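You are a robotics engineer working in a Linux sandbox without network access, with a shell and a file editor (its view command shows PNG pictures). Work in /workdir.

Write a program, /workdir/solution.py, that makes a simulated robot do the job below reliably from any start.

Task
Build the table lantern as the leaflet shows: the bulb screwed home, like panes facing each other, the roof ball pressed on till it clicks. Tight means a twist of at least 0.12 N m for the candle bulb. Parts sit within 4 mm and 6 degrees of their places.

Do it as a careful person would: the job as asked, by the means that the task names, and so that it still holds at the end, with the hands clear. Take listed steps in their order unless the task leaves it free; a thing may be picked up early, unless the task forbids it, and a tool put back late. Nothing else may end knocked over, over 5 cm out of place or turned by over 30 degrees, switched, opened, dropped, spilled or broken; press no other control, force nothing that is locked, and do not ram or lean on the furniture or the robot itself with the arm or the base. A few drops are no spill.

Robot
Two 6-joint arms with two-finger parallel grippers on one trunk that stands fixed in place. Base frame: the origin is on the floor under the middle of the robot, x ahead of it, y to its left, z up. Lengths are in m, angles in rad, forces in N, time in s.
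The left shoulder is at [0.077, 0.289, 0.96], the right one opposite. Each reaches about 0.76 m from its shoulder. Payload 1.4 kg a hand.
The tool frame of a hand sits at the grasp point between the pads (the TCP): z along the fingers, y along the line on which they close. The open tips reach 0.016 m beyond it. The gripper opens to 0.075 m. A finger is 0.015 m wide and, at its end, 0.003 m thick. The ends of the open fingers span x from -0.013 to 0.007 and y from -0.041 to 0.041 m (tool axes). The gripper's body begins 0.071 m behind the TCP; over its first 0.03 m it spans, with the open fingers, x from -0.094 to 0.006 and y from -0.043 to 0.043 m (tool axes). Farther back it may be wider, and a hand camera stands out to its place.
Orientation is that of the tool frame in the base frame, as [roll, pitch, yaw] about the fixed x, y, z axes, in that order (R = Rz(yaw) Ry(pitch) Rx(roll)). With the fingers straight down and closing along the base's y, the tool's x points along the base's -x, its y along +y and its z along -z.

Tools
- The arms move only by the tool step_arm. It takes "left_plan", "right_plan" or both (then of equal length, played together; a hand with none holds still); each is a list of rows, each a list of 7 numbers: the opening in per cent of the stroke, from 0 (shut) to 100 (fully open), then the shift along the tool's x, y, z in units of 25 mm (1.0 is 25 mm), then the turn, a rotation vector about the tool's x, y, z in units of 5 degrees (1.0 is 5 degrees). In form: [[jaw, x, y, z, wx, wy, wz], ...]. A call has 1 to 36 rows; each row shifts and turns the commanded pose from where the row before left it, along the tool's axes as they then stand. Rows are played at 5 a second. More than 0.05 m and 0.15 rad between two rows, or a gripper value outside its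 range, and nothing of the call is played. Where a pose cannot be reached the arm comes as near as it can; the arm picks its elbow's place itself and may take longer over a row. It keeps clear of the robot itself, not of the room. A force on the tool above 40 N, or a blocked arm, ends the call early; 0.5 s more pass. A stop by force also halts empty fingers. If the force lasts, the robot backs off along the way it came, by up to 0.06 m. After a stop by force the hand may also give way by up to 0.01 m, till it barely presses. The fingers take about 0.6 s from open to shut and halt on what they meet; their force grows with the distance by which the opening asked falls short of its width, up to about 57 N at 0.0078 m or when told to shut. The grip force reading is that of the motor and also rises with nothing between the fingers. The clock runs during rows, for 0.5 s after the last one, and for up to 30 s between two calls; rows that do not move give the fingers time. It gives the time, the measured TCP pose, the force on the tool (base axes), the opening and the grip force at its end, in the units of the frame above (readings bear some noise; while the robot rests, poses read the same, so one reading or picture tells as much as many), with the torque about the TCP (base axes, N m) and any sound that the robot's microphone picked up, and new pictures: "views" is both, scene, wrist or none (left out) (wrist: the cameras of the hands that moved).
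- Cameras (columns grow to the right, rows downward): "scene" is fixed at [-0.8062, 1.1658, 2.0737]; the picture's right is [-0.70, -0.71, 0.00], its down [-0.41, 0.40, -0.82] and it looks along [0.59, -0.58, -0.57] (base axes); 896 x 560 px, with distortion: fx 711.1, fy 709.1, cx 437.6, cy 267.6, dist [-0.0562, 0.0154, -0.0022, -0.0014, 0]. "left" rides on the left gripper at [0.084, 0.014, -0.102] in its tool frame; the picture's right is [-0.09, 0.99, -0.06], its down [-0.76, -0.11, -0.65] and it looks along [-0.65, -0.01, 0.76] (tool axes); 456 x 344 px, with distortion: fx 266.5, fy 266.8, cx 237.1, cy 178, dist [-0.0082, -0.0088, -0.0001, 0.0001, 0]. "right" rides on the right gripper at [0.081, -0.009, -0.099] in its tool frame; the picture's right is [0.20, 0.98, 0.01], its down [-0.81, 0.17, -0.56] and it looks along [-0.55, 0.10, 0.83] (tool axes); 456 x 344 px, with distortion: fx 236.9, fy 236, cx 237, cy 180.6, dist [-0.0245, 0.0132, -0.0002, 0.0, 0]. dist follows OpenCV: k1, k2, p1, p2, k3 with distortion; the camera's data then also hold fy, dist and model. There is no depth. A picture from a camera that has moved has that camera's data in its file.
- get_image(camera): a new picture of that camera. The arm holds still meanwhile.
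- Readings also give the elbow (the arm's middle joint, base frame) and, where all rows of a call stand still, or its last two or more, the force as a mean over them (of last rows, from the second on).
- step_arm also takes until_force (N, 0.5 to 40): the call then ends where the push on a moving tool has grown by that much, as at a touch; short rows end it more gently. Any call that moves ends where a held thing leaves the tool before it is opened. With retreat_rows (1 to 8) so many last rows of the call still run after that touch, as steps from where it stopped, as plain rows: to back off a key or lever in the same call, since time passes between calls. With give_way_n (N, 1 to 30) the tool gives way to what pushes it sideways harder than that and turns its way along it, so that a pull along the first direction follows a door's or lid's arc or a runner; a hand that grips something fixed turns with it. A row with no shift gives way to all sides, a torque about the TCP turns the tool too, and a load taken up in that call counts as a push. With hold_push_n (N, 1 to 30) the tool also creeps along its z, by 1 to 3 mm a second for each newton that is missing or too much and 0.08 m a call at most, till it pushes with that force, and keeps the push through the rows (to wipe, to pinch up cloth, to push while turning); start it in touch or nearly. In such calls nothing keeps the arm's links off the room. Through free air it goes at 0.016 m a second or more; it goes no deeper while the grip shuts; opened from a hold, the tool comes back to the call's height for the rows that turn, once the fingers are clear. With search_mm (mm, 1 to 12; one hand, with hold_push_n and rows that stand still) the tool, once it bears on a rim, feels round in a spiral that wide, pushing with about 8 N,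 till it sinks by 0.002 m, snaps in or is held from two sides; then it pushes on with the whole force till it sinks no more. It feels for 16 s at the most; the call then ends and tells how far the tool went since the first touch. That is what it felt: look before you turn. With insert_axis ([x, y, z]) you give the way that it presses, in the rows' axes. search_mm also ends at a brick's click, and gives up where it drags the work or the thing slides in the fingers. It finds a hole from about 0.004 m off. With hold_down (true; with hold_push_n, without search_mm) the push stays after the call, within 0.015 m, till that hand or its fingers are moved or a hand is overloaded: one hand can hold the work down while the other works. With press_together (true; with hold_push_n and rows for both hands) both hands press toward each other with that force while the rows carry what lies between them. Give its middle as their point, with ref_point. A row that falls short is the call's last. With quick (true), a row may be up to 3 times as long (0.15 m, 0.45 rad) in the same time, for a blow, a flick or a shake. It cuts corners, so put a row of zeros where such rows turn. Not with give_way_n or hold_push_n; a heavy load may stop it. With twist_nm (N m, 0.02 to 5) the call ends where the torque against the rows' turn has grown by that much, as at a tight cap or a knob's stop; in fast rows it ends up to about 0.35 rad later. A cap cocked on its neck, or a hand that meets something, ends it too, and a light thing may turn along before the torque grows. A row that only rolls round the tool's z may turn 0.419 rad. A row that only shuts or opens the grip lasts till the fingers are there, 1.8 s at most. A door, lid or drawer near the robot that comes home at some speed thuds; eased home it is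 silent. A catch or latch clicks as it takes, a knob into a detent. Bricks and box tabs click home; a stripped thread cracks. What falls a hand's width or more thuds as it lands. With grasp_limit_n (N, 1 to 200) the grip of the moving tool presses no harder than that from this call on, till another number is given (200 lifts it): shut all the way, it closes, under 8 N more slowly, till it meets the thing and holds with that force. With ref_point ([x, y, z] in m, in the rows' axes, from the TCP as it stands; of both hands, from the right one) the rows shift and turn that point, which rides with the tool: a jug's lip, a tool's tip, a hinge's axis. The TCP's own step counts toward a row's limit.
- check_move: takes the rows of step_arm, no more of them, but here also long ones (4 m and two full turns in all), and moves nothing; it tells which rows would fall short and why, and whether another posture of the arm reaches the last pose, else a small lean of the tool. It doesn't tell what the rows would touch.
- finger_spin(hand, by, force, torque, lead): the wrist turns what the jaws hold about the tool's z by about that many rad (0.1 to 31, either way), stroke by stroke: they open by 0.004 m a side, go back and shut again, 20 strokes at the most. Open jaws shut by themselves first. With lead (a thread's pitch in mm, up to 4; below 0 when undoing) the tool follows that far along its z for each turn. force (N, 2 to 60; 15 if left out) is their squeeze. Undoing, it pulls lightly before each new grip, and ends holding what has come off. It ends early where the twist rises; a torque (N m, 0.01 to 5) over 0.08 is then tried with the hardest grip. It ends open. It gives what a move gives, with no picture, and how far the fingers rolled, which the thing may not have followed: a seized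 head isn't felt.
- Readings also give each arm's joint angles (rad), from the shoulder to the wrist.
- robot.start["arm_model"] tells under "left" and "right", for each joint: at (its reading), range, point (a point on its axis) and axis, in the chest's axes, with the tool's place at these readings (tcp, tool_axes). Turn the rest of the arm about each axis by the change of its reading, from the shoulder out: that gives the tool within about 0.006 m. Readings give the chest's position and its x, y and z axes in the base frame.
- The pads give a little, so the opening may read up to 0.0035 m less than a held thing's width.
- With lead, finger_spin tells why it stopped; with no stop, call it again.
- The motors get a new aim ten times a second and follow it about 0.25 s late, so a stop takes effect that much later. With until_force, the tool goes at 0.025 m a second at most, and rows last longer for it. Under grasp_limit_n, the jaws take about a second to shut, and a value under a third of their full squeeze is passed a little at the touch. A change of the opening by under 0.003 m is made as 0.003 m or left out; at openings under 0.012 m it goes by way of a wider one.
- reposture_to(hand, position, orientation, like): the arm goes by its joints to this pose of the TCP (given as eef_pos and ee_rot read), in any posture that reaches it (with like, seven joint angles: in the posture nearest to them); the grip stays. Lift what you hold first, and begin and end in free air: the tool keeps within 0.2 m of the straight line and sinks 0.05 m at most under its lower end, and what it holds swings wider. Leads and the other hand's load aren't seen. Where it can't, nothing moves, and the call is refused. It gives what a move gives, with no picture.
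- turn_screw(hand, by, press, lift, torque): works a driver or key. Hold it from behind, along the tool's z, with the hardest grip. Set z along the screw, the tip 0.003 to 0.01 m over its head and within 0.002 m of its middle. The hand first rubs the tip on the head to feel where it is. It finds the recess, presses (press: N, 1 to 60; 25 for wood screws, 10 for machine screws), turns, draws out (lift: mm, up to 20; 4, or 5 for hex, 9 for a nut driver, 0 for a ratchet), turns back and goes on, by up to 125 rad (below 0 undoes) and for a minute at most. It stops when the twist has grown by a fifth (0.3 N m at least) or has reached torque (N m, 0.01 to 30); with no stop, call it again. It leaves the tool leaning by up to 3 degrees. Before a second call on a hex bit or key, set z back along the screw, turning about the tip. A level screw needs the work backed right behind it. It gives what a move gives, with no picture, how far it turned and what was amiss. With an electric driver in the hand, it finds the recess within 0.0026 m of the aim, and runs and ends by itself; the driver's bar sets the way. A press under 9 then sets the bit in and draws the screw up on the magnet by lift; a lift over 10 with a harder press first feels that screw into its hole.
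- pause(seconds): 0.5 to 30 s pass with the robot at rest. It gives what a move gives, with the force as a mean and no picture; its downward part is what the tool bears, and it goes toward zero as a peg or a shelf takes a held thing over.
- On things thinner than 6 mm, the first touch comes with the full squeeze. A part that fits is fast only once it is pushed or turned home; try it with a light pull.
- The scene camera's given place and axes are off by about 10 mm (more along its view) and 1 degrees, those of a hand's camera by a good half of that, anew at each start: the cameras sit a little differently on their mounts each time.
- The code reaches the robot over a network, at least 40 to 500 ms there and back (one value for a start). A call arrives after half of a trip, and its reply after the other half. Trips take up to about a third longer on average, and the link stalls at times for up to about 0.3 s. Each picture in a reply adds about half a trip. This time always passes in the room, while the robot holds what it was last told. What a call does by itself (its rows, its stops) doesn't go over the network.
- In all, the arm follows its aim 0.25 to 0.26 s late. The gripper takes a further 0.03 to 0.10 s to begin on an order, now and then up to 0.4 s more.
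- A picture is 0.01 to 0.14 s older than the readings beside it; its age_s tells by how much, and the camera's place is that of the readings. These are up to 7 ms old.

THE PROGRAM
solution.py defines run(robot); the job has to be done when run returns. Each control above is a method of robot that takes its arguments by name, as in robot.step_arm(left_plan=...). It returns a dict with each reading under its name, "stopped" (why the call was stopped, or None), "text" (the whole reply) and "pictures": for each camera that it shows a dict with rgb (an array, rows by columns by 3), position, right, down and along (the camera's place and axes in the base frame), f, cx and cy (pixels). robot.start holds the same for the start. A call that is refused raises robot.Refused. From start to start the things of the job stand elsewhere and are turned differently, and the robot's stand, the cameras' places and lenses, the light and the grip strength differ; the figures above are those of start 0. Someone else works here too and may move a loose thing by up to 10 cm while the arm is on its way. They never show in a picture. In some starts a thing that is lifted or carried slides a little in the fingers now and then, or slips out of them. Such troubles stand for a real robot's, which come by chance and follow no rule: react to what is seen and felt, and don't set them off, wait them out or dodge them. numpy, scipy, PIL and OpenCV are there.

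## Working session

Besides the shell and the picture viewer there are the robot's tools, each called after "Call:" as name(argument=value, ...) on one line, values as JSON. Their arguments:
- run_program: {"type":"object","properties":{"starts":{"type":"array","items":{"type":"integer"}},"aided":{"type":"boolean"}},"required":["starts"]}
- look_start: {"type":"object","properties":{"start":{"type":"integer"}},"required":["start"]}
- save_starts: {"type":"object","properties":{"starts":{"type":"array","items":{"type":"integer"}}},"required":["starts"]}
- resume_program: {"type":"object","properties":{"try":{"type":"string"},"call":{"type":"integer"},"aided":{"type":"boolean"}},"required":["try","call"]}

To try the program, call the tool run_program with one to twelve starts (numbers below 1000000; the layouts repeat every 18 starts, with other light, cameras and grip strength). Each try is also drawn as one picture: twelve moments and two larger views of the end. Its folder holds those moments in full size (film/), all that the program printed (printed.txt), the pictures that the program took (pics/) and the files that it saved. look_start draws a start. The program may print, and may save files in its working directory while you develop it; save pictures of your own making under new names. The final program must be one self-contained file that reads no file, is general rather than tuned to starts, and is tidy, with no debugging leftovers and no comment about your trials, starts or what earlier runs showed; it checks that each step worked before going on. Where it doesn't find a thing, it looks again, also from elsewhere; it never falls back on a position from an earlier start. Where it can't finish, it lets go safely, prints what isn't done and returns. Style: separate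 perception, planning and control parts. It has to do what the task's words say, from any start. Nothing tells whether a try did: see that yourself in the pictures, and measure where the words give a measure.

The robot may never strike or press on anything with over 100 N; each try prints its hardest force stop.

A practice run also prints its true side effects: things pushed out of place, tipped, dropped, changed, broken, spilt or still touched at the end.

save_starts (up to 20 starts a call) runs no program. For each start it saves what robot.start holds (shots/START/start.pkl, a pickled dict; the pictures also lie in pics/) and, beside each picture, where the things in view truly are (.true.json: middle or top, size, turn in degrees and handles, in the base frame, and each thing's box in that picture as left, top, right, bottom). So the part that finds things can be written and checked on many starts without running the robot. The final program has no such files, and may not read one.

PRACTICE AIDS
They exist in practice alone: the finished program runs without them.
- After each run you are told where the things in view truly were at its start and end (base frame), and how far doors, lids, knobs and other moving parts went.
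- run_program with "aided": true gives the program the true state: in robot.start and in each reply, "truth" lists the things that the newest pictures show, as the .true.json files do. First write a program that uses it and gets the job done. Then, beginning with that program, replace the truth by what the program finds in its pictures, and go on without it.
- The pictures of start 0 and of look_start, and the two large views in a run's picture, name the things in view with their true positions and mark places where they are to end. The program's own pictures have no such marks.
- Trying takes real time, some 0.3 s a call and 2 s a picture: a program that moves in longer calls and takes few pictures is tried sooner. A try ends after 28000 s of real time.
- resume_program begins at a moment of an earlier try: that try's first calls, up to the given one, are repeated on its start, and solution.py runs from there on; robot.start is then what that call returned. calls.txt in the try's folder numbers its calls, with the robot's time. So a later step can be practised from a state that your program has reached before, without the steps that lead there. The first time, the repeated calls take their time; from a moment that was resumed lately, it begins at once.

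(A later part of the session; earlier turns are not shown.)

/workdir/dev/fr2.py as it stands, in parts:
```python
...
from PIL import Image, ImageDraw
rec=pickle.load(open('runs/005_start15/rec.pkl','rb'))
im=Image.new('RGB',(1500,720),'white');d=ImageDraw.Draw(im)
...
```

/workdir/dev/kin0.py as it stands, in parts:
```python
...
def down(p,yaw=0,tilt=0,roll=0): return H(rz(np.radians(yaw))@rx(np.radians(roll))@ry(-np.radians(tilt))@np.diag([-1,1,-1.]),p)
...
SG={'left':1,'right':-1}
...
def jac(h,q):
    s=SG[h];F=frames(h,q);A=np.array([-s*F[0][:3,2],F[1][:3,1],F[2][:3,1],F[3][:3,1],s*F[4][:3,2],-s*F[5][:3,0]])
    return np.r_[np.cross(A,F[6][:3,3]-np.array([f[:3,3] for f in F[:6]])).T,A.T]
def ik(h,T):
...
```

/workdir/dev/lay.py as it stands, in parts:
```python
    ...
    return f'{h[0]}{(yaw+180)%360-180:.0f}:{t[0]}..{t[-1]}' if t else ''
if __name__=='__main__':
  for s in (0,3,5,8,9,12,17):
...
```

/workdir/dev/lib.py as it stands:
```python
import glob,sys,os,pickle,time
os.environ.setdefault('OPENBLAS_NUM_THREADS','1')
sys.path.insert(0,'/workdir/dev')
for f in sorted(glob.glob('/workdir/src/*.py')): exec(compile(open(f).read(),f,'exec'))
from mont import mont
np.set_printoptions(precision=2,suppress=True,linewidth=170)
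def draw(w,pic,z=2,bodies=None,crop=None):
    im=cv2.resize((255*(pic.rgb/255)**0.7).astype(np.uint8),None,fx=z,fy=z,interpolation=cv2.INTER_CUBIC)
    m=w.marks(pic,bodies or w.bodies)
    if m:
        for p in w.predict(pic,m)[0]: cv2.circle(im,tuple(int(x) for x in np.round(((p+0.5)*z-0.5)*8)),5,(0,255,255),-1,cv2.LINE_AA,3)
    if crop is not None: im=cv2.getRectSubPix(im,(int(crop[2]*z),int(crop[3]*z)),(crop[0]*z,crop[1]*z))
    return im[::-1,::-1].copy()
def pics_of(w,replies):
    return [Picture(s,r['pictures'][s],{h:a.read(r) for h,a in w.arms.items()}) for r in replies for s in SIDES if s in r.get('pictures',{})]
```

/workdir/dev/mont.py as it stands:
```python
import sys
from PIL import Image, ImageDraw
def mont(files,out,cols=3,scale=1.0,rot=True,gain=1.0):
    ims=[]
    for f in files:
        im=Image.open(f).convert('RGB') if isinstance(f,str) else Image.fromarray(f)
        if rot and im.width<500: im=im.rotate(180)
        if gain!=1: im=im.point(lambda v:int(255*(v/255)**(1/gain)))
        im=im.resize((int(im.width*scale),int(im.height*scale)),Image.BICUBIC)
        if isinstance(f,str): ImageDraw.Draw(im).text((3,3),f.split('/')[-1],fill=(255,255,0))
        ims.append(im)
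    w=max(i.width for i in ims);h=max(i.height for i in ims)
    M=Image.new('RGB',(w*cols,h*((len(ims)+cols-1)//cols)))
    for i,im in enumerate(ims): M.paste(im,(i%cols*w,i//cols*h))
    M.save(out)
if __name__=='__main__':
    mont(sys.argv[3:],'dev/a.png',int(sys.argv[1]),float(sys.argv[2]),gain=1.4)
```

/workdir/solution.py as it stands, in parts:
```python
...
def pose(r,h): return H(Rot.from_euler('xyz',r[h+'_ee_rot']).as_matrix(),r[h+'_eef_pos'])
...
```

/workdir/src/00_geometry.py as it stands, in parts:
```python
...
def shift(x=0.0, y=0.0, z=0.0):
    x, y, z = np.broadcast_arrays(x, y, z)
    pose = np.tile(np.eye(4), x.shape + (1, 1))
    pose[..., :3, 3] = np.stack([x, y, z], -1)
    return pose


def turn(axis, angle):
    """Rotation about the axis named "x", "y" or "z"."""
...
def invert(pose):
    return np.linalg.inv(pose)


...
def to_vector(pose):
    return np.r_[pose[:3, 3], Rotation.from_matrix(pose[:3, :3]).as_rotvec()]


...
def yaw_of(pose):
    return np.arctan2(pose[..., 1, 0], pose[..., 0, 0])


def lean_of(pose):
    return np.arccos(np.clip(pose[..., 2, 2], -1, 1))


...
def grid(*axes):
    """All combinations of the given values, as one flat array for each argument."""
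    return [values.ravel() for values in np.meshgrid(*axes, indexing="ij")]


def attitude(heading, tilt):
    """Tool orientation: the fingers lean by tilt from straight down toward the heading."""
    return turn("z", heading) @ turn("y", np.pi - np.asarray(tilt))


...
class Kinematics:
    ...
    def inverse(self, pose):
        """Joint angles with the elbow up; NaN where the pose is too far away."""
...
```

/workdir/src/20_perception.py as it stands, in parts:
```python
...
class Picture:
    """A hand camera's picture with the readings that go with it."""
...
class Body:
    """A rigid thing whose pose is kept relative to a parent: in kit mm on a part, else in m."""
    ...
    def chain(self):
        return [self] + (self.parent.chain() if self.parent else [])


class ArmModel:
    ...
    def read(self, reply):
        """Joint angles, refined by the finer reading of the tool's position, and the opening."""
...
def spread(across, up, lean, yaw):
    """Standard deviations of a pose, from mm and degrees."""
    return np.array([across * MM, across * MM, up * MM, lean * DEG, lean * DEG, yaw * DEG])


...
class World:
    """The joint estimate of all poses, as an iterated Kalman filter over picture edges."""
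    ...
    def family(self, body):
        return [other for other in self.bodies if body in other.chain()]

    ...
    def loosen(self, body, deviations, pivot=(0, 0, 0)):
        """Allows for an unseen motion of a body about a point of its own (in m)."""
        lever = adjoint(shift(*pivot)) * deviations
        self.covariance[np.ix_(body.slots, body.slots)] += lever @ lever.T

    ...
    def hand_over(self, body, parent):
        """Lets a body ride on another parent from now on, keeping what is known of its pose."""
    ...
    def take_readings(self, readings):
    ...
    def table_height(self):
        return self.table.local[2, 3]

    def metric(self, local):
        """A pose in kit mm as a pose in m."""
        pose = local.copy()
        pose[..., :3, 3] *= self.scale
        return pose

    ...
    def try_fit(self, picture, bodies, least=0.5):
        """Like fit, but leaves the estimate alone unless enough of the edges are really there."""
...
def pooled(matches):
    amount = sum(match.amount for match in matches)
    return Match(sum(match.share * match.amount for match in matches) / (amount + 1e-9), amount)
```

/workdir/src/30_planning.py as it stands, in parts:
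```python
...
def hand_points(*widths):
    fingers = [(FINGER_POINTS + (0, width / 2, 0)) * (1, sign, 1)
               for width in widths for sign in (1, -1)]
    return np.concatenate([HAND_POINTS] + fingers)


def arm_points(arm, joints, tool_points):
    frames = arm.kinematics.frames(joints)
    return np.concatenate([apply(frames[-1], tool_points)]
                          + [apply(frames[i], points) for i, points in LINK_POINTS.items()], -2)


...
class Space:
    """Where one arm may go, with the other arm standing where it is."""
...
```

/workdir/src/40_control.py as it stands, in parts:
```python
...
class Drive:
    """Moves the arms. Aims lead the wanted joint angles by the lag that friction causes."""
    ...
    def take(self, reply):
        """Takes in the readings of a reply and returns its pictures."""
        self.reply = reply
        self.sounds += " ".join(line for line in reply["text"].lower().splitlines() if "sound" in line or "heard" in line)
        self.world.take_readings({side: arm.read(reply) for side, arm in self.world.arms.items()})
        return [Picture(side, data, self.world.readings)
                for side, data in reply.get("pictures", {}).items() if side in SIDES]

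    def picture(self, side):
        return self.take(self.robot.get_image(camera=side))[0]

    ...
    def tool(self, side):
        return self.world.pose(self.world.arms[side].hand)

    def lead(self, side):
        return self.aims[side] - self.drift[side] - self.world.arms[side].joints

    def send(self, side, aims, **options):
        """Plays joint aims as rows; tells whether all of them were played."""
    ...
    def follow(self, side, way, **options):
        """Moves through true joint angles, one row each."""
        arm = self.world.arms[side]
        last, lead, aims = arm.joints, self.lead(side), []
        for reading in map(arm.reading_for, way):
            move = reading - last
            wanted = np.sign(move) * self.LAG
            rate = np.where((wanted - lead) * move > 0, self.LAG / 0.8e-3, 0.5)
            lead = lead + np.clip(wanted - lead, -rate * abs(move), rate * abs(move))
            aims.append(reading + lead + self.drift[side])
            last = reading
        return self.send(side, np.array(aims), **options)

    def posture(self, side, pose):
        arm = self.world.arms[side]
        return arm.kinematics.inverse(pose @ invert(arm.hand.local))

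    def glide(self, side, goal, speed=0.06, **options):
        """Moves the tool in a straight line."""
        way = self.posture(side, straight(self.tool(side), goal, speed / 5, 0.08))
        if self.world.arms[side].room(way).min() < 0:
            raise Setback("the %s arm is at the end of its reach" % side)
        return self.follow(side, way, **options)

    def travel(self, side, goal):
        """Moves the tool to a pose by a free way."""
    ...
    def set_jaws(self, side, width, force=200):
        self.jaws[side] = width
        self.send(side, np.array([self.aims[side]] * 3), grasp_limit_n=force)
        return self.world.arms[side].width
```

View /workdir/dev/a.png

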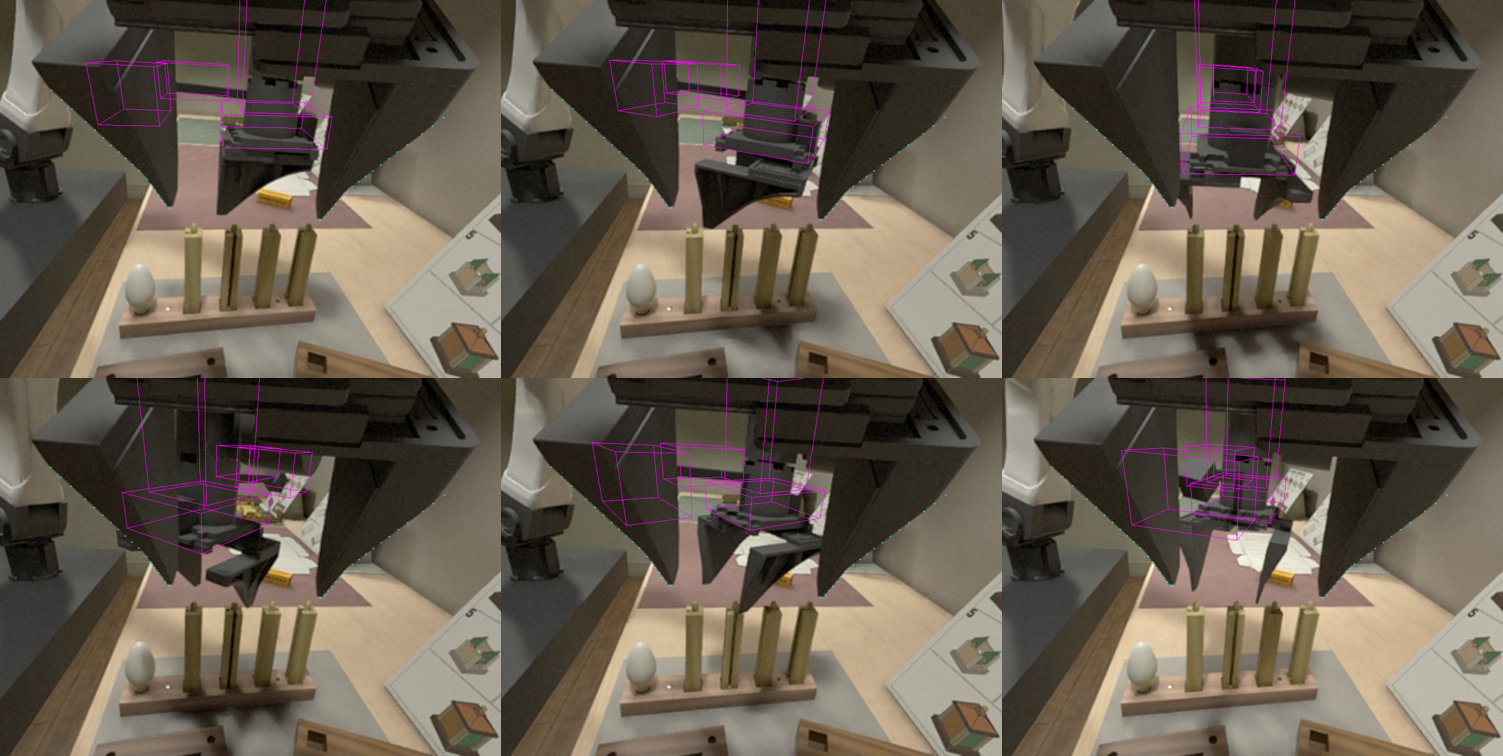

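```bash
cd /workdir && cat >> src/30_planning.py <<'E'


Grasp = namedtuple("Grasp", "pose width depth cost")
Transfer = namedtuple("Transfer", "cost side grasp goal")


def grasp_table(kind):
    """Rows of x, y, z, heading, tilt, width, depth under the part's top, and cost."""
    squares = np.arange(4) * QUARTER
    if kind == "plinth":
        heading, tilt = grid(np.arange(24) * 15 * DEG, np.arange(0, 50, 10) * DEG)
        return 0, 0, HOLDER_TOP - 7, heading, tilt, 30, 7, 0.5 * tilt
    if kind == "bulb":
        heading, tilt = grid(np.arange(24) * 15 * DEG, np.arange(-180, 180, 10) * DEG)
        return 0, 0, 55, heading, tilt, 35, 33, 3 * abs(tilt)
    if kind == "post":
        z, heading, tilt = grid([124, 108, 85], squares, np.arange(-180, 180, 7.5) * DEG)
        return 0, 0, z, heading, tilt, 20, POST_LENGTH - z, 2 * (tilt - 0.1) ** 2 + abs(z - 112) / 60
    if kind == "pane":
        x, depth, heading, tilt = grid(np.arange(-30, 31, 10), [14, 26, 38], [0, np.pi],
                                       np.arange(-30, 80, 7.5) * DEG)
        return x, 0, PANE_HEIGHT - depth, heading, tilt, 3, depth, 2 * (tilt - 0.2) ** 2 + (x / 25) ** 2
    if kind == "frame":
        bar, along, flip, tilt = grid(squares, [-15, 0, 15], [-QUARTER, QUARTER],
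                                      np.arange(-10, 50, 5) * DEG)
        spot = ((FRAME_HALF + FRAME_INNER) / 2 + 1j * along) * np.exp(1j * bar)
        return spot.real, spot.imag, 19, bar + flip, tilt, 28, 0, 2 * (tilt - 0.2) ** 2 + abs(along) / 50
    if kind == "roof":
        heading, tilt = grid(squares, np.arange(-10, 65, 5) * DEG)
        return 0, 0, VENT_TOP + 2, heading, tilt, 30, 10, 2 * (tilt - 0.2) ** 2
    heading, tilt = grid(np.arange(24) * 15 * DEG, np.arange(-180, 180, 5) * DEG)
    return 0, 0, 18, heading, tilt, 20, 10, 0.5 * tilt ** 2


def grasps_on(kind, scale):
    """All grasps of a kind of part, as arrays: tool poses in the part's axes, in m."""
    x, y, z, heading, tilt, width, depth, cost = np.broadcast_arrays(*grasp_table(kind))
    poses = shift(x * scale, y * scale, z * scale) @ attitude(heading, tilt)
    return Grasp(poses, width * scale, depth * scale, cost)


def standoff(tool, depth):
    return tool @ shift(z=-(np.minimum(depth, 0.04) + 0.032))


def reach_cost(arm, tools, depth, rise):
    """Cost of tool poses that are come to along the fingers and left straight up by rise."""
    stages = tools, standoff(tools, depth), shift(z=rise) @ tools
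    joints = np.array([arm.kinematics.inverse(stage) for stage in stages])
    room = np.where(np.ptp(joints, axis=0).max(-1) < 1.2, arm.room(joints).min(0), -1)
    return np.where(room > 0.06, 0.1 / np.clip(room, 0.06, 0.4), np.inf)


def access_cost(space, places, grasps, rise, wanted=True):
    """For each pose of a part and each grasp: how awkward or tight it is; infinite if impossible."""
    tools = places[:, None] @ grasps.pose
    cost = np.where(wanted, reach_cost(space.arm, tools, grasps.depth, rise), np.inf)
    chosen = np.argwhere(np.isfinite(cost))
    points = hand_points(grasps.width.max() + 12 * MM)
    for chunk in np.array_split(chosen, len(chosen) // 500 + 1):
        index = tuple(chunk.T)
        joints = space.arm.kinematics.inverse(tools[index])
        clearance = space.relief.clearance(arm_points(space.arm, joints, points))
        cost[index] += np.where(clearance > 0, 3 * MM / np.maximum(clearance, MM), np.inf)
    return cost


def plan_transfer(world, body, goals, goal_costs=0.0, lift=0.03, rise=0.03, sides=SIDES):
    """The best arm, grasp and goal for taking a part from where it is to one of the goal poses."""
    grasps = grasps_on(body.kind, world.scale)
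    options = [Transfer(np.inf, None, None, None)]
    for side in sides:
        space = Space(world, side, [body])
        picking = access_cost(space, world.pose(body)[None], grasps, lift) + grasps.cost
        cost = picking + access_cost(space, goals, grasps, rise, np.isfinite(picking))
        cost += np.reshape(goal_costs, (-1, 1))
        goal, grasp = np.unravel_index(cost.argmin(), cost.shape)
        options.append(Transfer(cost[goal, grasp], side, Grasp(*(v[grasp] for v in grasps)), goal))
    return min(options, key=lambda option: option.cost)
E
cat > dev/hooks.py <<'E'


# ---- DEV HOOKS
import pickle,time,base64,zlib,traceback,json
np.set_printoptions(precision=2,suppress=True,linewidth=190)
REC=[];CALLS=[0];T00=time.time()
def say(*a):
    with open('log.txt','a') as f: print('[%d]'%CALLS[0],*a,file=f)
def dump_world(w):
    B=w.bodies
    return dict(scale=w.scale,cov=w.covariance.copy(),ground=w.ground,readings=w.readings,
        bodies=[{k:(B.index(v) if k=='parent' and v else v) for k,v in b.__dict__.items() if k!='shape'} for b in B],
        arms={s:dict(errors=a.errors.copy(),joints=a.joints,levers=a.levers,width=a.width) for s,a in w.arms.items()})
def load_world(start,d):
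    w=World(start);n=len(w.bodies)
    w.bodies+=[Body(b['kind'],None,None,None) for b in d['bodies'][n:]]
    for b,e in zip(w.bodies,d['bodies']):
        b.__dict__.update(e);b.parent=None if e['parent'] is None else w.bodies[e['parent']]
    w.scale,w.covariance,w.ground,w.readings,w.cache=d['scale'],d['cov'].astype(float),d['ground'],d['readings'],{}
    for s,a in w.arms.items(): a.__dict__.update({k:np.copy(v) if k!='width' else v for k,v in d['arms'][s].items()})
    return w
def slim(start):
    s={k:v for k,v in start.items() if k not in('pictures','truth')}
    s['pictures']={c:{k:v for k,v in p.items() if k!='rgb'} for c,p in start['pictures'].items()};return s
class Spy:
    def __init__(s,robot): s._r=robot;s.start=robot.start;s.Refused=robot.Refused;s.world=None
    def __getattr__(s,name):
        def f(**k):
            r=getattr(s._r,name)(**k);CALLS[0]+=1
            side=k.get('hand') or k.get('camera') or ('left' if 'left_plan' in k else 'right')
            if name!='check_move':
                extra=[l for l in r['text'].split('\n') if l and not l.startswith(('left_','right_','chest','t:','truth')) and 'allow a turn' not in l]
                if name!='get_image': say('   .',name,side[0],len(k.get(side+'_plan',[])),{a:(np.round(b,2).tolist() if not isinstance(b,(str,bool)) else b) for a,b in k.items() if 'plan' not in a and a!='hand'} or '','t%.0f'%r['t'],np.round(np.array(r[side+'_eef_pos'])*1e3,1),r[side+'_ft_force'],r[side+'_wrist_torque'],'w%.1f'%(r[side+'_gripper_width']*1e3),r[side+'_grip_force'],*extra)
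                if r.get('pictures'):
                    d=dump_world(s.world);d['cov']=d['cov']
                    with open('rec.pkl','ab') as o: pickle.dump((CALLS[0],r,d),o)
            return r
        return f
def checkpoint(name,job):
    d=job.drive
    pickle.dump(dict(call=CALLS[0],start=job.first,world=dump_world(job.world),drive=dict(aims=dict(d.aims),drift=dict(d.drift),jaws=dict(d.jaws))),open('ck_%s.pkl'%name,'wb'));say('CHECKPOINT',name)
def make_job(robot,ck=None):
    spy=Spy(robot)
    if ck:
        c=pickle.loads(zlib.decompress(base64.b64decode(ck)));spy.start=c['start'];job=Job(spy);CALLS[0]=c['call']
        job.world.__dict__.update(load_world(c['start'],c['world']).__dict__);job.drive.__dict__.update(c['drive']);job.first=c['start']
    else:
        job=Job(spy);job.first=slim(robot.start)
    spy.world=job.world
    with open('rec.pkl','wb') as o: pickle.dump((CALLS[0],job.first if ck else robot.start,dump_world(job.world)),o)
    return job
def vec(p): return np.round(to_vector(p)/np.repeat([MM,DEG],3),1)
E
cat > dev/build.py <<'E'
"""python dev/build.py [exp.py [checkpoint]] -> solution.py"""
import sys,glob,base64,zlib,pickle
s=''.join(open(f).read() for f in sorted(glob.glob('/workdir/src/*.py')))
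if len(sys.argv)>1:
    ck=None
    if len(sys.argv)>2:
        b=open(sys.argv[2],'rb').read();ck=base64.b64encode(zlib.compress(b)).decode();print('resume at call',pickle.loads(b)['call'])
    s+=open('/workdir/dev/hooks.py').read()+'\nCK=%r\n'%ck+''.join(open(f).read() for f in sys.argv[1].split(','))
compile(s,'solution.py','exec');open('/workdir/solution.py','w').write(s);print(len(s.splitlines()),'lines')
E
cat > dev/job0.py <<'E'
class Job:
    def __init__(self,robot):
        self.world=World(robot.start);self.drive=Drive(robot,self.world);self.robot=robot
    def look(self,side,focus=()):
        w=self.world;p=self.drive.picture(side)
        rest=[b for b in w.bodies if b.in_kit and not set(b.chain())&set(focus) and b.kind not in('bulb','ball')]
        m=w.try_fit(p,rest)
        for b in focus: m.update(w.try_fit(p,w.family(b),0.3))
        say('look',side,' '.join('%s %.2f/%d'%(b.kind,*v) for b,v in m.items()));return p
    def survey(self):
        w,d=self.world,self.drive;P=[];T={}
        for p in d.take(self.robot.start): w.try_fit(p,w.arms[p.side].fingers)
        w.ground=np.array([(0.2,-0.4),(0.7,-0.4),(0.7,0.4),(0.2,0.4)])
        for s,g in (('left',1),('right',-1)):
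            d.jaws[s]=0
            for x,y,z,h,t in ((0.34,0.12,0.98,-25,0),(0.45,0.2,0.97,-80,0),(0.3,0.0,0.96,0,0),(0.33,0.3,1.0,-50,0)):
                d.travel(s,shift(x,g*y,z)@attitude(g*h*DEG,t*DEG)) if w.arms[s].room(d.posture(s,shift(x,g*y,z)@attitude(g*h*DEG,t*DEG)))>0.04 else say('skip')
                P.append(d.picture(s));w.try_fit(P[-1],w.arms[s].fingers)
                for t in d.reply['truth']+self.robot.start['truth']:
                    if 'size' in t: T[(t['name'],*np.round(t['centre'][:2],2))]=t
        def of(n): return sorted([t for t in T.values() if t['name']==n],key=lambda t:t['centre'][0])
        def flat(t): return shift(*t['centre'][:2])@turn('z',t['yaw']*DEG)
        def refit(bs,least=0.6):
            for p in P:
                w.take_readings(p.readings);say(bs[0].kind,np.round(pooled(w.try_fit(p,bs,least).values()),2))
        pl=w.add('plinth',w.table,flat(of('lantern plinth')[0]),spread(15,0,0,2));refit([pl]);off=pl.local@invert(flat(of('lantern plinth')[0]));off=shift(*(pl.local-flat(of('lantern plinth')[0]))[:3,3]);self.off=off;say('offset',vec(off))
        c=np.array([t['centre'][:2] for t in of('grooved post')]);yaw=np.arctan2(*(c[-1]-c[0])[::-1])
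        r1=w.add('post rack',w.table,off@shift(*c.mean(0))@turn('z',yaw),spread(3,0,0,1))
        r2=w.add('pane rack',w.table,off@shift(*np.mean([t['centre'][:2] for t in of('lantern pane')],0))@turn('z',yaw),spread(4,0,0,1))
        for x,t in zip(POST_SLOTS,of('grooved post')): w.add('post',r1,shift(x,0,6)@turn('z',np.round((t['yaw']*DEG-yaw)/QUARTER)*QUARTER),spread(.4,.3,.3,1))
        for x in PANE_SLOTS: w.add('pane',r2,shift(x,0,5)@turn('z',-QUARTER),np.array([.5*MM,.7*MM,.3*MM,3*DEG,.1*DEG,.5*DEG]))
        w.add('bulb',r1,shift(BULB_SLOT,0,8),spread(1,.5,4,0))
        w.add('frame',w.table,off@flat(of('top frame')[0]),spread(3,0,0,1));w.add('roof',w.table,off@flat(of('copper roof')[0]),spread(3,0,0,1))
        self.ball=of('roof ball')[0]
        refit([b for b in w.bodies if b.in_kit and b.kind not in('pane','bulb')],0.5)
        for b in w.all('pane'): refit([b],0.4)
        d.take(d.reply)
        say('scale',w.scale*1e3,[a.errors[0]/DEG for a in w.arms.values()])
    def park(self,side):
        self.drive.travel(side,shift(0.28,0.36 if side=='left' else -0.36,1.02)@attitude((-40 if side=='left' else 40)*DEG,0))
    def pick(self,body,plan,lift,force=200):
        w,d,side,g=self.world,self.drive,plan.side,plan.grasp;arm=w.arms[side]
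        say('PICK',body.kind,side,plan.cost,vec(g.pose),'tilt',(np.pi-lean_of(w.pose(body)@g.pose))/DEG)
        d.jaws[side]=g.width+0.016
        d.travel(side,standoff(w.pose(body)@g.pose,g.depth));self.look(side,[body])
        d.glide(side,w.pose(body)@g.pose);self.look(side,[body])
        for i in range(3):
            e=vec(invert(w.pose(body)@g.pose)@d.tool(side));say('grasp err',e)
            if norm(e[:3])<1.2: break
            d.glide(side,w.pose(body)@g.pose)
        say('width',d.set_jaws(side,0,force)*1e3,g.width*1e3)
        w.hand_over(body,arm.hand);w.loosen(body,spread(1,1,1.5,1.5),g.pose[:3,3])
        d.glide(side,shift(z=lift)@d.tool(side),0.04);self.look(side,[body]);say('in hand',vec(body.local@g.pose))
    def hover(self,side,body,goal,tol=0.6,n=4,eyes=()):
        w,d=self.world,self.drive
        for i in range(n):
            d.glide(side,goal()@invert(body.local),0.03)
            for s in (side,)+tuple(eyes): self.look(s,[body])
            e=vec(invert(goal())@w.pose(body));say('hover err',e,'lead',d.lead(side)*1e3)
            if abs(e[:2]).max()<tol: break
    def release(self,side,body,parent,depth=0.02):
        w,d=self.world,self.drive
        d.set_jaws(side,w.arms[side].width+0.012);w.hand_over(body,parent);w.loosen(body,spread(1,1,1,1))
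        d.glide(side,standoff(d.tool(side),depth));self.look(side,[body]);say('released',vec(w.metric(body.local) if parent.in_kit else body.local))
    def shove(self,body,goals):
        w,d=self.world,self.drive;plan=plan_transfer(w,body,goals);side=plan.side;goal=goals[plan.goal]
        self.pick(body,plan,0.025);d.travel(side,shift(z=0.025)@goal@invert(body.local));w.loosen(body,spread(1,1,1,1));self.look(side,[body]);say('in hand',vec(body.local@plan.grasp.pose))
        d.glide(side,shift(z=-0.002)@goal@invert(body.local),0.025);say('down',vec(invert(goal)@w.pose(body)))
        self.release(side,body,w.table);p=body.local;w.put(body,w.table,shift(*p[:2,3])@turn('z',yaw_of(p)),spread(2,0,0,2));self.look(side,[body]);self.park(side)
E
cat > dev/e1.py <<'E'
def run(robot):
    job=make_job(robot,CK);w,d=job.world,job.drive
    try:
        job.survey();checkpoint('survey',job)
        job.park('left');job.park('right');z=w.table_height()
        job.shove(w.one('frame'),shift(0.36,0.33,z)@turn('z',np.arange(8)*45*DEG));checkpoint('frame',job)
        job.shove(w.one('plinth'),shift(0.35,-0.01,z)@turn('z',np.arange(4)*QUARTER));checkpoint('plinth',job)
        b,pl=w.one('bulb'),w.one('plinth');L=shift(z=HOLDER_TOP)@turn('z',np.arange(24)*15*DEG)
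        plan=plan_transfer(w,b,w.pose(pl)@w.metric(L));side=plan.side
        job.pick(b,plan,0.035,15)
        d.travel(side,shift(z=0.02)@w.pose(pl)@w.metric(L[plan.goal])@invert(b.local))
        d.jaws['right']=0;d.travel('right',shift(0.31,-0.10,0.93)@attitude(65*DEG,15*DEG))
        job.look('right',[b]);job.look('left',[b]);checkpoint('bulb',job)
    except Exception: say(traceback.format_exc());print(traceback.format_exc()[-600:])
E
python dev/build.py dev/job0.py,dev/e1.py
```

```text
1239 lines
```

Call:
run_program(starts=[0], aided=true)

```text
start 0: the program ran to its end; ended at 3 s after 2 calls; force stops 0; side effects: none; picture: runs/007_start0/film.png
truly, at the start (base frame, m): lantern plinth middle [0.515, 0.046, 0.767], turned -87.0 degrees; grooved post middle [0.29, 0.185, 0.814], turned -82.0 degrees; grooved post middle [0.335, 0.191, 0.814], turned 8.0 degrees; grooved post middle [0.381, 0.198, 0.814], turned -172.0 degrees; grooved post middle [0.426, 0.205, 0.814], turned -82.0 degrees; lantern pane middle [0.414, -0.176, 0.799], turned -82.0 degrees; lantern pane middle [0.459, -0.169, 0.799], turned -82.0 degrees; lantern pane middle [0.499, -0.163, 0.799], turned -82.0 degrees; lantern pane middle [0.533, -0.158, 0.799], turned -82.0 degrees; top frame middle [0.337, -0.049, 0.745], turned -75.0 degrees; copper roof middle [0.332, -0.208, 0.768], turned -73.0 degrees; roof ball middle [0.544, -0.073, 0.748], turned -45.0 degrees; brass foot cup middle [0.466, -0.509, 0.745], turned -66.0 degrees; glazed ball middle [0.481, -0.382, 0.761], turned -35.0 degrees; black neck sleeve middle [0.447, -0.311, 0.746], turned -115.0 degrees; brass-footed lampholder middle [0.582, -0.503, 0.76], turned 94.0 degrees
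truly, at the end (base frame, m): lantern plinth middle [0.515, 0.046, 0.767], turned -87.0 degrees; grooved post middle [0.29, 0.185, 0.814], turned -82.0 degrees; grooved post middle [0.335, 0.191, 0.814], turned 8.0 degrees; grooved post middle [0.381, 0.198, 0.814], turned -172.0 degrees; grooved post middle [0.426, 0.205, 0.814], turned -82.0 degrees; lantern pane middle [0.414, -0.176, 0.799], turned -82.0 degrees; lantern pane middle [0.459, -0.169, 0.799], turned -82.0 degrees; lantern pane middle [0.499, -0.163, 0.799], turned -82.0 degrees; lantern pane middle [0.533, -0.158, 0.799], turned -82.0 degrees; top frame middle [0.337, -0.049, 0.745], turned -75.0 degrees; copper roof middle [0.332, -0.208, 0.768], turned -73.0 degrees; roof ball middle [0.544, -0.073, 0.748], turned -45.0 degrees; brass foot cup middle [0.466, -0.509, 0.745], turned -66.0 degrees; glazed ball middle [0.481, -0.382, 0.761], turned -35.0 degrees; black neck sleeve middle [0.447, -0.311, 0.746], turned -115.0 degrees; brass-footed lampholder middle [0.582, -0.503, 0.76], turned 94.0 degrees
);w.try_fit(P[-1],w.arms[s].fingers)
             ~~~~~~~~~^^^
  File "solution.py", line 1028, in picture
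    return self.take(self.robot.get_image(camera=side))[0]
           ~~~~~~~~~^^^^^^^^^^^^^^^^^^^^^^^^^^^^^^^^^^^
  File "solution.py", line 1023, in take
    self.world.take_readings({side: arm.read(reply) for side, arm in self.world.arms.items()})
                                    ~~~~~~~~^^^^^^^
  File "solution.py", line 484, in read
    joints = np.delete(reply[self.side + "_joint angles"], 2)
                       ~~~~~^^^^^^^^^^^^^^^^^^^^^^^^^^^^^
KeyError: 'left_joint angles'
```

```bash
cd /workdir && python - <<'E'
p='src/40_control.py';s=open(p).read()
s=s.replace('''        return self.take(self.robot.get_image(camera=side))[0]''','''        return Picture(side, self.robot.get_image(camera=side)["pictures"][side], self.world.readings)''')
s=s.replace("return self.send(side, np.array(aims), **options)","return self.send(side, np.array(aims + aims[-1:]), **options)")
open(p,'w').write(s)
p='dev/job0.py';s=open(p).read()
s=s.replace("d.reply['truth']+self.robot.start['truth']","self.robot.truth+self.robot.start['truth']")
open(p,'w').write(s)
p='dev/hooks.py';s=open(p).read()
s=s.replace("d=dump_world(s.world);d['cov']=d['cov']","d=dump_world(s.world);s.truth=r.get('truth')")
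open(p,'w').write(s)
E
python dev/build.py dev/job0.py,dev/e1.py
```

```text
1239 lines
```

Call:
run_program(starts=[0], aided=true)

```text
start 0: the program ran to its end; ended at 189 s after 69 calls; force stops 0; side effects: ln bulb is still touched; picture: runs/008_start0/film.png
truly, at the start (base frame, m): lantern plinth middle [0.515, 0.046, 0.767], turned -87.0 degrees; grooved post middle [0.29, 0.185, 0.814], turned -82.0 degrees; grooved post middle [0.335, 0.191, 0.814], turned 8.0 degrees; grooved post middle [0.381, 0.198, 0.814], turned -172.0 degrees; grooved post middle [0.426, 0.205, 0.814], turned -82.0 degrees; lantern pane middle [0.414, -0.176, 0.799], turned -82.0 degrees; lantern pane middle [0.459, -0.169, 0.799], turned -82.0 degrees; lantern pane middle [0.499, -0.163, 0.799], turned -82.0 degrees; lantern pane middle [0.533, -0.158, 0.799], turned -82.0 degrees; top frame middle [0.337, -0.049, 0.745], turned -75.0 degrees; copper roof middle [0.332, -0.208, 0.768], turned -73.0 degrees; roof ball middle [0.544, -0.073, 0.748], turned -45.0 degrees; brass foot cup middle [0.466, -0.509, 0.745], turned -66.0 degrees; glazed ball middle [0.481, -0.382, 0.761], turned -35.0 degrees; black neck sleeve middle [0.447, -0.311, 0.746], turned -115.0 degrees; brass-footed lampholder middle [0.582, -0.503, 0.76], turned 94.0 degrees
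truly, at the end (base frame, m): lantern plinth middle [0.358, -0.004, 0.767], turned -1.0 degrees; grooved post middle [0.29, 0.185, 0.814], turned -82.0 degrees; grooved post middle [0.335, 0.191, 0.814], turned 8.0 degrees; grooved post middle [0.381, 0.198, 0.814], turned -172.0 degrees; grooved post middle [0.426, 0.205, 0.814], turned -82.0 degrees; lantern pane middle [0.414, -0.176, 0.799], turned -82.0 degrees; lantern pane middle [0.499, -0.163, 0.799], turned -82.0 degrees; lantern pane middle [0.533, -0.158, 0.799], turned -82.0 degrees; top frame middle [0.366, 0.328, 0.745], turned -45.0 degrees; copper roof middle [0.332, -0.208, 0.768], turned -73.0 degrees; candle bulb middle [0.358, -0.002, 0.859], turned 30.0 degrees; roof ball middle [0.544, -0.073, 0.748], turned -45.0 degrees; black neck sleeve middle [0.447, -0.311, 0.746], turned -115.0 degrees; glazed ball middle [0.481, -0.382, 0.761], turned -35.0 degrees; brass foot cup middle [0.466, -0.509, 0.745], turned -66.0 degrees; leaflet middle [0.736, 0.072, 0.871], turned -77.0 degrees
truly, parts that move: white spares box lid flap turns from 90 (shut) to 0 (open) degrees: 0 at the start, 0 to 0 on the way, 0 at the end
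^^^^^^^^^^^^^^^^^^
  File "solution.py", line 1081, in travel
    waypoints = np.array(Space(self.world, side).route(arm.true_joints(), self.posture(side, goal)))
                         ~~~~~~~~~~~~~~~~~~~~~~~~~~~~~^^^^^^^^^^^^^^^^^^^^^^^^^^^^^^^^^^^^^^^^^^^^^
  File "solution.py", line 891, in route
    way = [start, goal] if free(start, goal) else self.explore(start, goal, free)
                                                  ~~~~~~~~~~~~^^^^^^^^^^^^^^^^^^^
  File "solution.py", line 916, in explore
    raise Setback("no free way for the arm")
<run_path>.Setback: no free way for the arm
```

```bash
cd /workdir && cut -c1-230 $(ls -d runs/* | tail -1)/log.txt | grep -v '^\[[0-9]*\] pane \[' | tail -90
```

```text
[19]    . step_arm r 11  t63 [ 276.5 -363.9 1018.3] [3.4, 0.2, 0.1] [0.0, -0.01, 0.02] w0.0 36.7
[19] PICK frame left 4.996270382679282 [  0.   51.7  18.1   0.  140.    0. ] tilt 40.07595625823966
[20]    . step_arm l 30  t70 [486.8  99.6 998.8] [0.7, 0.6, 3.1] [0.05, 0.08, -0.07] w43.2 0.0
[21]    . step_arm l 30  t77 [380.  -22.5 786.4] [-1.0, 1.2, 2.0] [0.06, 0.08, -0.03] w43.2 0.1
[22] look left plinth 0.89/109 pane rack 0.99/50 pane 0.83/43 pane 1.00/15 pane 0.91/8 pane 0.57/28 roof 0.81/41 frame 0.86/220
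[23]    . step_arm l 4  t79 [384.1 -44.4 763.9] [-2.5, 2.4, 1.5] [0.04, -0.01, -0.07] w43.2 0.0
[24] look left plinth 0.95/108 pane rack 0.95/47 pane 0.87/36 pane 1.00/17 pane 0.67/2 pane 0.68/22 roof 0.96/40 frame 0.88/190
[24] grasp err [ 2.2  2.4 -0.9 -0.1  0.2  0.4]
[25]    . step_arm l 2  t81 [384.4 -48.4 765.9] [0.8, 0.1, 0.2] [0.04, 0.04, -0.06] w43.2 0.0
[25] grasp err [-1.9  1.8  0.3 -0.4 -0.5  0.1]
[26]    . step_arm l 2  t82 [383.1 -49.1 765.6] [0.6, 0.0, 1.0] [0.01, -0.01, -0.03] w43.2 0.0
[26] grasp err [-2.   0.4  0.7 -0.2 -0.4  0.3]
[27]    . step_arm l 2  t83 [382.7 -46.2 764.9] [-2.0, 2.8, 1.2] [0.02, -0.03, 0.01] w43.2 0.0
[28]    . step_arm l 3 {'grasp_limit_n': 200} t85 [383.1 -46.4 765.2] [-0.8, 0.2, 0.2] [-0.07, 0.0, 0.04] w25.6 56.9
[28] width 25.6 26.72287634340351
[29]    . step_arm l 5  t87 [380.2 -44.  785.4] [0.3, 1.3, -2.9] [-0.06, -0.07, 0.0] w25.6 56.6
[30] look left plinth 0.84/106 pane rack 0.97/46 pane 0.98/45 pane 0.50/3 pane 0.63/31 pane 0.62/48 roof 0.96/17 frame 0.84/189
[30] in hand [ 0.2  0.2  0.3 -0.2 -0.1 -0.1]
[31]    . step_arm l 29  t94 [ 551.6  185.2 1034.7] [5.8, -1.4, 0.0] [0.01, 0.11, 0.09] w25.6 57.3
[32]    . step_arm l 28  t101 [400.6 365.9 783.4] [-1.1, -0.6, 0.7] [0.1, -0.07, 0.01] w25.6 57.3
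[33] look left plinth 0.78/37 post rack 0.56/17 pane rack 0.85/21 post 0.96/61 post 0.72/37 post 0.71/19 pane 0.96/22 pane 0.87/24 pane 0.86/13 roof 0.70/6 frame 0.94/190
[33] in hand [-0.2 -0.   0.7 -0.1 -0.2  0. ]
[34]    . step_arm l 6  t103 [401.2 368.8 758.4] [-1.6, -1.7, 2.5] [0.16, 0.06, 0.05] w25.6 57.7
[34] down [-1.1 -1.7 -2.2 -0.3  0.2 -0.2]
[35]    . step_arm l 3 {'grasp_limit_n': 200} t105 [401.3 368.5 758.4] [-2.1, -0.2, 2.1] [-0.01, 0.0, 0.04] w37.8 0.0
[36]    . step_arm l 6  t107 [379.2 392.8 796.3] [0.8, -0.3, -3.3] [0.03, 0.03, 0.06] w37.8 0.1
[37] look left plinth 0.93/46 post rack 0.79/56 pane rack 0.96/22 post 0.90/69 post 0.43/41 post 0.63/7 pane 0.88/20 pane 0.84/8 pane 0.55/6 pane 0.67/0 roof 0.98/17 frame 0.95/232
[37] released [357.5 329.2   0.5  -0.    0.2 -45. ]
[38] look left plinth 0.92/46 post rack 0.81/56 pane rack 0.96/22 post 0.93/69 post 0.55/41 post 0.54/7 pane 0.92/20 pane 0.92/8 pane 0.56/5 pane 0.67/0 roof 0.96/17 frame 0.95/232
[39]    . step_arm l 32  t115 [ 288.   361.5 1019.4] [1.3, 0.4, -1.0] [-0.08, -0.05, -0.03] w37.8 0.0
[39] CHECKPOINT frame
[39] PICK plinth left 0.8604845524238217 [  0.    0.   50.7  68.9 166.3  -0. ] tilt 0.3180569600342002
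[40]    . step_arm l 24  t121 [463.8 234.5 957.5] [-2.3, 1.8, -0.8] [0.02, -0.04, 0.07] w44.8 0.1
[41]    . step_arm l 23  t127 [514.1  37.8 833.5] [-6.1, 4.7, 0.4] [-0.01, -0.04, 0.01] w44.8 0.1
[42] look left pane rack 0.88/48 pane 1.00/0 pane 0.93/13 pane 0.89/56 roof 0.84/12 plinth 0.87/280
[43]    . step_arm l 5  t129 [509.8  35.9 792.2] [0.6, 0.3, 1.3] [0.01, 0.07, 0.05] w44.8 0.0
[44] look left pane rack 0.89/42 pane 0.92/56 plinth 0.83/313
[44] grasp err [-2.   0.4  0.8  0.1  0.1  0.3]
[45]    . step_arm l 2  t131 [509.3  38.  792.8] [7.6, -5.5, -0.4] [0.08, 0.03, -0.05] w44.8 0.2
[45] grasp err [-1.  -1.5  0.4  0.4 -0.   0.2]
[46]    . step_arm l 2  t132 [513.4  36.3 795.4] [-6.0, 4.3, -0.7] [0.01, -0.05, 0.0] w44.8 0.0
[46] grasp err [ 0.5  2.6 -2.  -0.6  0.1 -0.1]
[47]    . step_arm l 2  t133 [511.6  37.1 792.9] [1.6, -1.1, 0.6] [0.02, -0.03, 0.01] w44.8 0.1
[48]    . step_arm l 3 {'grasp_limit_n': 200} t135 [510.   37.9 792.9] [-3.5, 2.3, 0.7] [-0.33, -0.43, 0.05] w29.1 57.5
[48] width 29.1 28.676056072754324
[49]    . step_arm l 5  t137 [500.4  39.3 799.4] [-1.5, -0.1, -7.9] [0.01, -0.01, 0.06] w29.1 56.9
[50] look left pane rack 0.94/44 pane 0.81/17 pane 0.91/56 plinth 0.82/292
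[50] in hand [ 2.7  0.1 -0.2 -0.3  0.2  0.1]
[51]    . step_arm l 33  t145 [355.9 -19.4 794.5] [6.4, -4.0, -7.9] [-0.27, 0.15, -0.04] w29.1 57.1
[52] look left pane rack 0.98/15 pane 0.51/4 roof 0.73/68 plinth 0.92/294
[52] in hand [ 2.8 -0.2  0.3 -0.3 -0.8  0.8]
[53]    . step_arm l 3  t147 [354.8 -19.6 793.6] [-3.0, 6.3, -5.0] [-0.2, 0.12, -0.13] w29.1 57.2
[53] down [-1.1  5.6  0.3  0.7  0.4 -0.3]
[54]    . step_arm l 3 {'grasp_limit_n': 200} t148 [353.3 -23.3 796. ] [0.8, 0.5, -2.0] [0.03, -0.05, -0.09] w41.0 0.1
[55]    . step_arm l 6  t150 [351.9 -22.9 862.4] [0.0, 0.9, -1.9] [0.02, -0.05, -0.03] w41.0 0.1
[56] look left pane rack 0.95/22 pane 0.69/28 pane 0.64/22 roof 0.82/99 plinth 0.95/250
[56] released [349.2  -4.4   0.6  -0.    0.2  -0.4]
[57] look left pane rack 0.97/21 pane 0.70/29 pane 0.61/22 roof 0.82/98 plinth 0.94/250
[58]    . step_arm l 21  t157 [380.3 201.4 981.5] [2.2, -2.2, -0.2] [0.01, -0.03, 0.07] w41.0 0.0
[59]    . step_arm l 21  t162 [ 280.5  358.2 1030.7] [3.3, -1.2, 2.4] [0.01, 0.01, 0.06] w41.0 0.0
[59] CHECKPOINT plinth
[59] PICK bulb left 2.4221975511965974 [   0.     0.    52.5 -116.4 -116.4  -20.5] tilt 19.865390052725836
[60]    . step_arm l 23  t168 [311.4 135.  980.7] [2.6, -1.5, 1.9] [-0.02, 0.08, 0.04] w49.0 0.0
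[61]    . step_arm l 23  t173 [228.3 148.4 863.6] [-0.3, -1.3, 1.5] [-0.02, 0.06, -0.05] w49.0 0.1
[62] look left plinth 0.95/57 post rack 0.93/81 pane rack 1.00/3 post 0.88/75 post 1.00/55 post 0.44/11 frame 0.77/23 bulb 1.00/8
[63]    . step_arm l 7  t176 [224.  168.7 798.6] [-1.0, -0.2, 1.1] [0.01, 0.05, 0.05] w49.0 0.1
[64] look left plinth 0.96/37 post rack 0.86/93 post 0.98/93 post 0.96/24 frame 1.00/22 bulb 0.74/23
[64] grasp err [ 1.7 -0.9 -0.8 -0.1  0.4 -0.3]
[65]    . step_arm l 2  t178 [224.9 168.  797. ] [-0.9, 0.8, 1.7] [0.03, 0.01, 0.0] w49.0 0.0
[65] grasp err [ 0.5 -0.   0.6  0.1  0.2  0.2]
[66]    . step_arm l 3 {'grasp_limit_n': 15} t180 [225.  168.3 797. ] [-1.3, 1.6, 0.9] [0.04, 0.01, -0.03] w32.3 16.7
[66] width 32.300000000000004 33.416791569147804
[67]    . step_arm l 6  t182 [224.9 169.  832.4] [-0.5, -0.4, -2.0] [-0.01, -0.03, -0.01] w32.3 16.7
[68] look left plinth 0.98/66 post rack 0.92/88 post 0.94/104 post 0.98/44 post 0.83/10 frame 1.00/39 bulb 1.00/12
[68] in hand [-0.7  0.1 -0.6 -0.  -0.1 -0.2]
[69]    . step_arm l 27  t189 [351.4 -10.3 874.2] [-3.0, 6.0, -0.9] [-0.04, -0.01, 0.05] w32.3 17.2
[69] Traceback (most recent call last):
  File "solution.py", line 1237, in run
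    d.jaws['right']=0;d.travel('right',shift(0.31,-0.10,0.93)@attitude(65*DEG,15*DEG))
                      ~~~~~~~~^^^^^^^^^^^^^^^^^^^^^^^^^^^^^^^^^^^^^^^^^^^^^^^^^^^^^^^^
  File "solution.py", line 1081, in travel
    waypoints = np.array(Space(self.world, side).route(arm.true_joints(), self.posture(side, goal)))
                         ~~~~~~~~~~~~~~~~~~~~~~~~~~~~~^^^^^^^^^^^^^^^^^^^^^^^^^^^^^^^^^^^^^^^^^^^^^
  File "solution.py", line 891, in route
    way = [start, goal] if free(start, goal) else self.explore(start, goal, free)
                                                  ~~~~~~~~~~~~^^^^^^^^^^^^^^^^^^^
  File "solution.py", line 916, in explore
    raise Setback("no free way for the arm")
<run_path>.Setback: no free way for the arm
```

```bash
cd /workdir && cat > dev/kp.py <<'E'
from kin0 import *
rec=pickle.load(open('runs/005_start15/rec.pkl','rb'))
Q={'left':ik('left',down([0.50,0.2,0.96],-20,20)),'right':ik('right',down([0.42,-0.3,0.93],40,0))}
for h in SG:
    X=np.array([d-r[h][0] for t,d,r in rec]);Y=np.array([-jac(h,Q[h]+r[h][0]).T@np.r_[r[h][1],r[h][2]] for t,d,r in rec])
    for j in range(6):
        c=np.polyfit(X[:,j],Y[:,j],1);print(h,j,c,'res mrad %.2f'%(np.std(Y[:,j]-np.polyval(c,X[:,j]))/c[0]*1e3),'corr %.2f'%np.corrcoef(X[:,j],Y[:,j])[0,1])
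E
python dev/kp.py; cat > dev/show.py <<'E'
"""python dev/show.py run cols scale call[:cx,cy,w,h]...  (world after the picture)"""
from lib import *
exec(open('/workdir/dev/hooks.py').read())
def records(run):
    R=[]
    with open(glob.glob(f'/workdir/runs/{run}*')[0]+'/rec.pkl' if not os.path.exists(f'/workdir/runs/{run}') else f'/workdir/runs/{run}/rec.pkl','rb') as f:
        while True:
            try: R.append(pickle.load(f))
            except Exception: return R
def at(R,call):
    i=[r[0] for r in R].index(call,1);w=load_world(R[0][1],R[i][2]);s=[s for s in SIDES if s in R[i][1]['pictures']][0]
    return w,Picture(s,R[i][1]['pictures'][s],w.readings),R[i][1]
if __name__=='__main__':
    R=records(sys.argv[1]);ims=[]
    for a in sys.argv[4:]:
        c,*rest=a.split(':');raw=c[-1]=='r';w,p,r=at(R,int(c.rstrip('r')))
        crop=[float(x) for x in rest[0].split(',')] if rest else None
        if crop: crop=[456-crop[0],344-crop[1],crop[2],crop[2]*344/456]
        ims.append(draw(w,p,912/crop[2] if crop else 2,bodies=[w.table] if raw else None,crop=crop))
    mont(ims,'/workdir/dev/a.png',int(sys.argv[2]),float(sys.argv[3]),rot=False)
E
python dev/show.py 008 3 0.55 30r 44r 62r 64r 68r 57r
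```

```text
left 0 [45.2003  0.0057] res mrad 5.03 corr 0.66
left 1 [-13.9252  -0.1974] res mrad -39.41 corr -0.26
left 2 [98.2783 -0.2519] res mrad 11.11 corr 0.46
left 3 [-49.8326  -0.1503] res mrad -19.31 corr -0.26
left 4 [-6.7786 -0.0238] res mrad -15.05 corr -0.34
left 5 [10.2225  0.0004] res mrad 4.50 corr 0.76
right 0 [3.1014 0.0036] res mrad 66.70 corr 0.06
right 1 [-16.2709  -0.0065] res mrad -20.49 corr -0.40
right 2 [120.3791   0.4796] res mrad 6.14 corr 0.68
right 3 [-52.6007   0.146 ] res mrad -13.54 corr -0.34
right 4 [-1.617  0.003] res mrad -65.43 corr -0.09
right 5 [15.9798  0.0126] res mrad 5.51 corr 0.70
```

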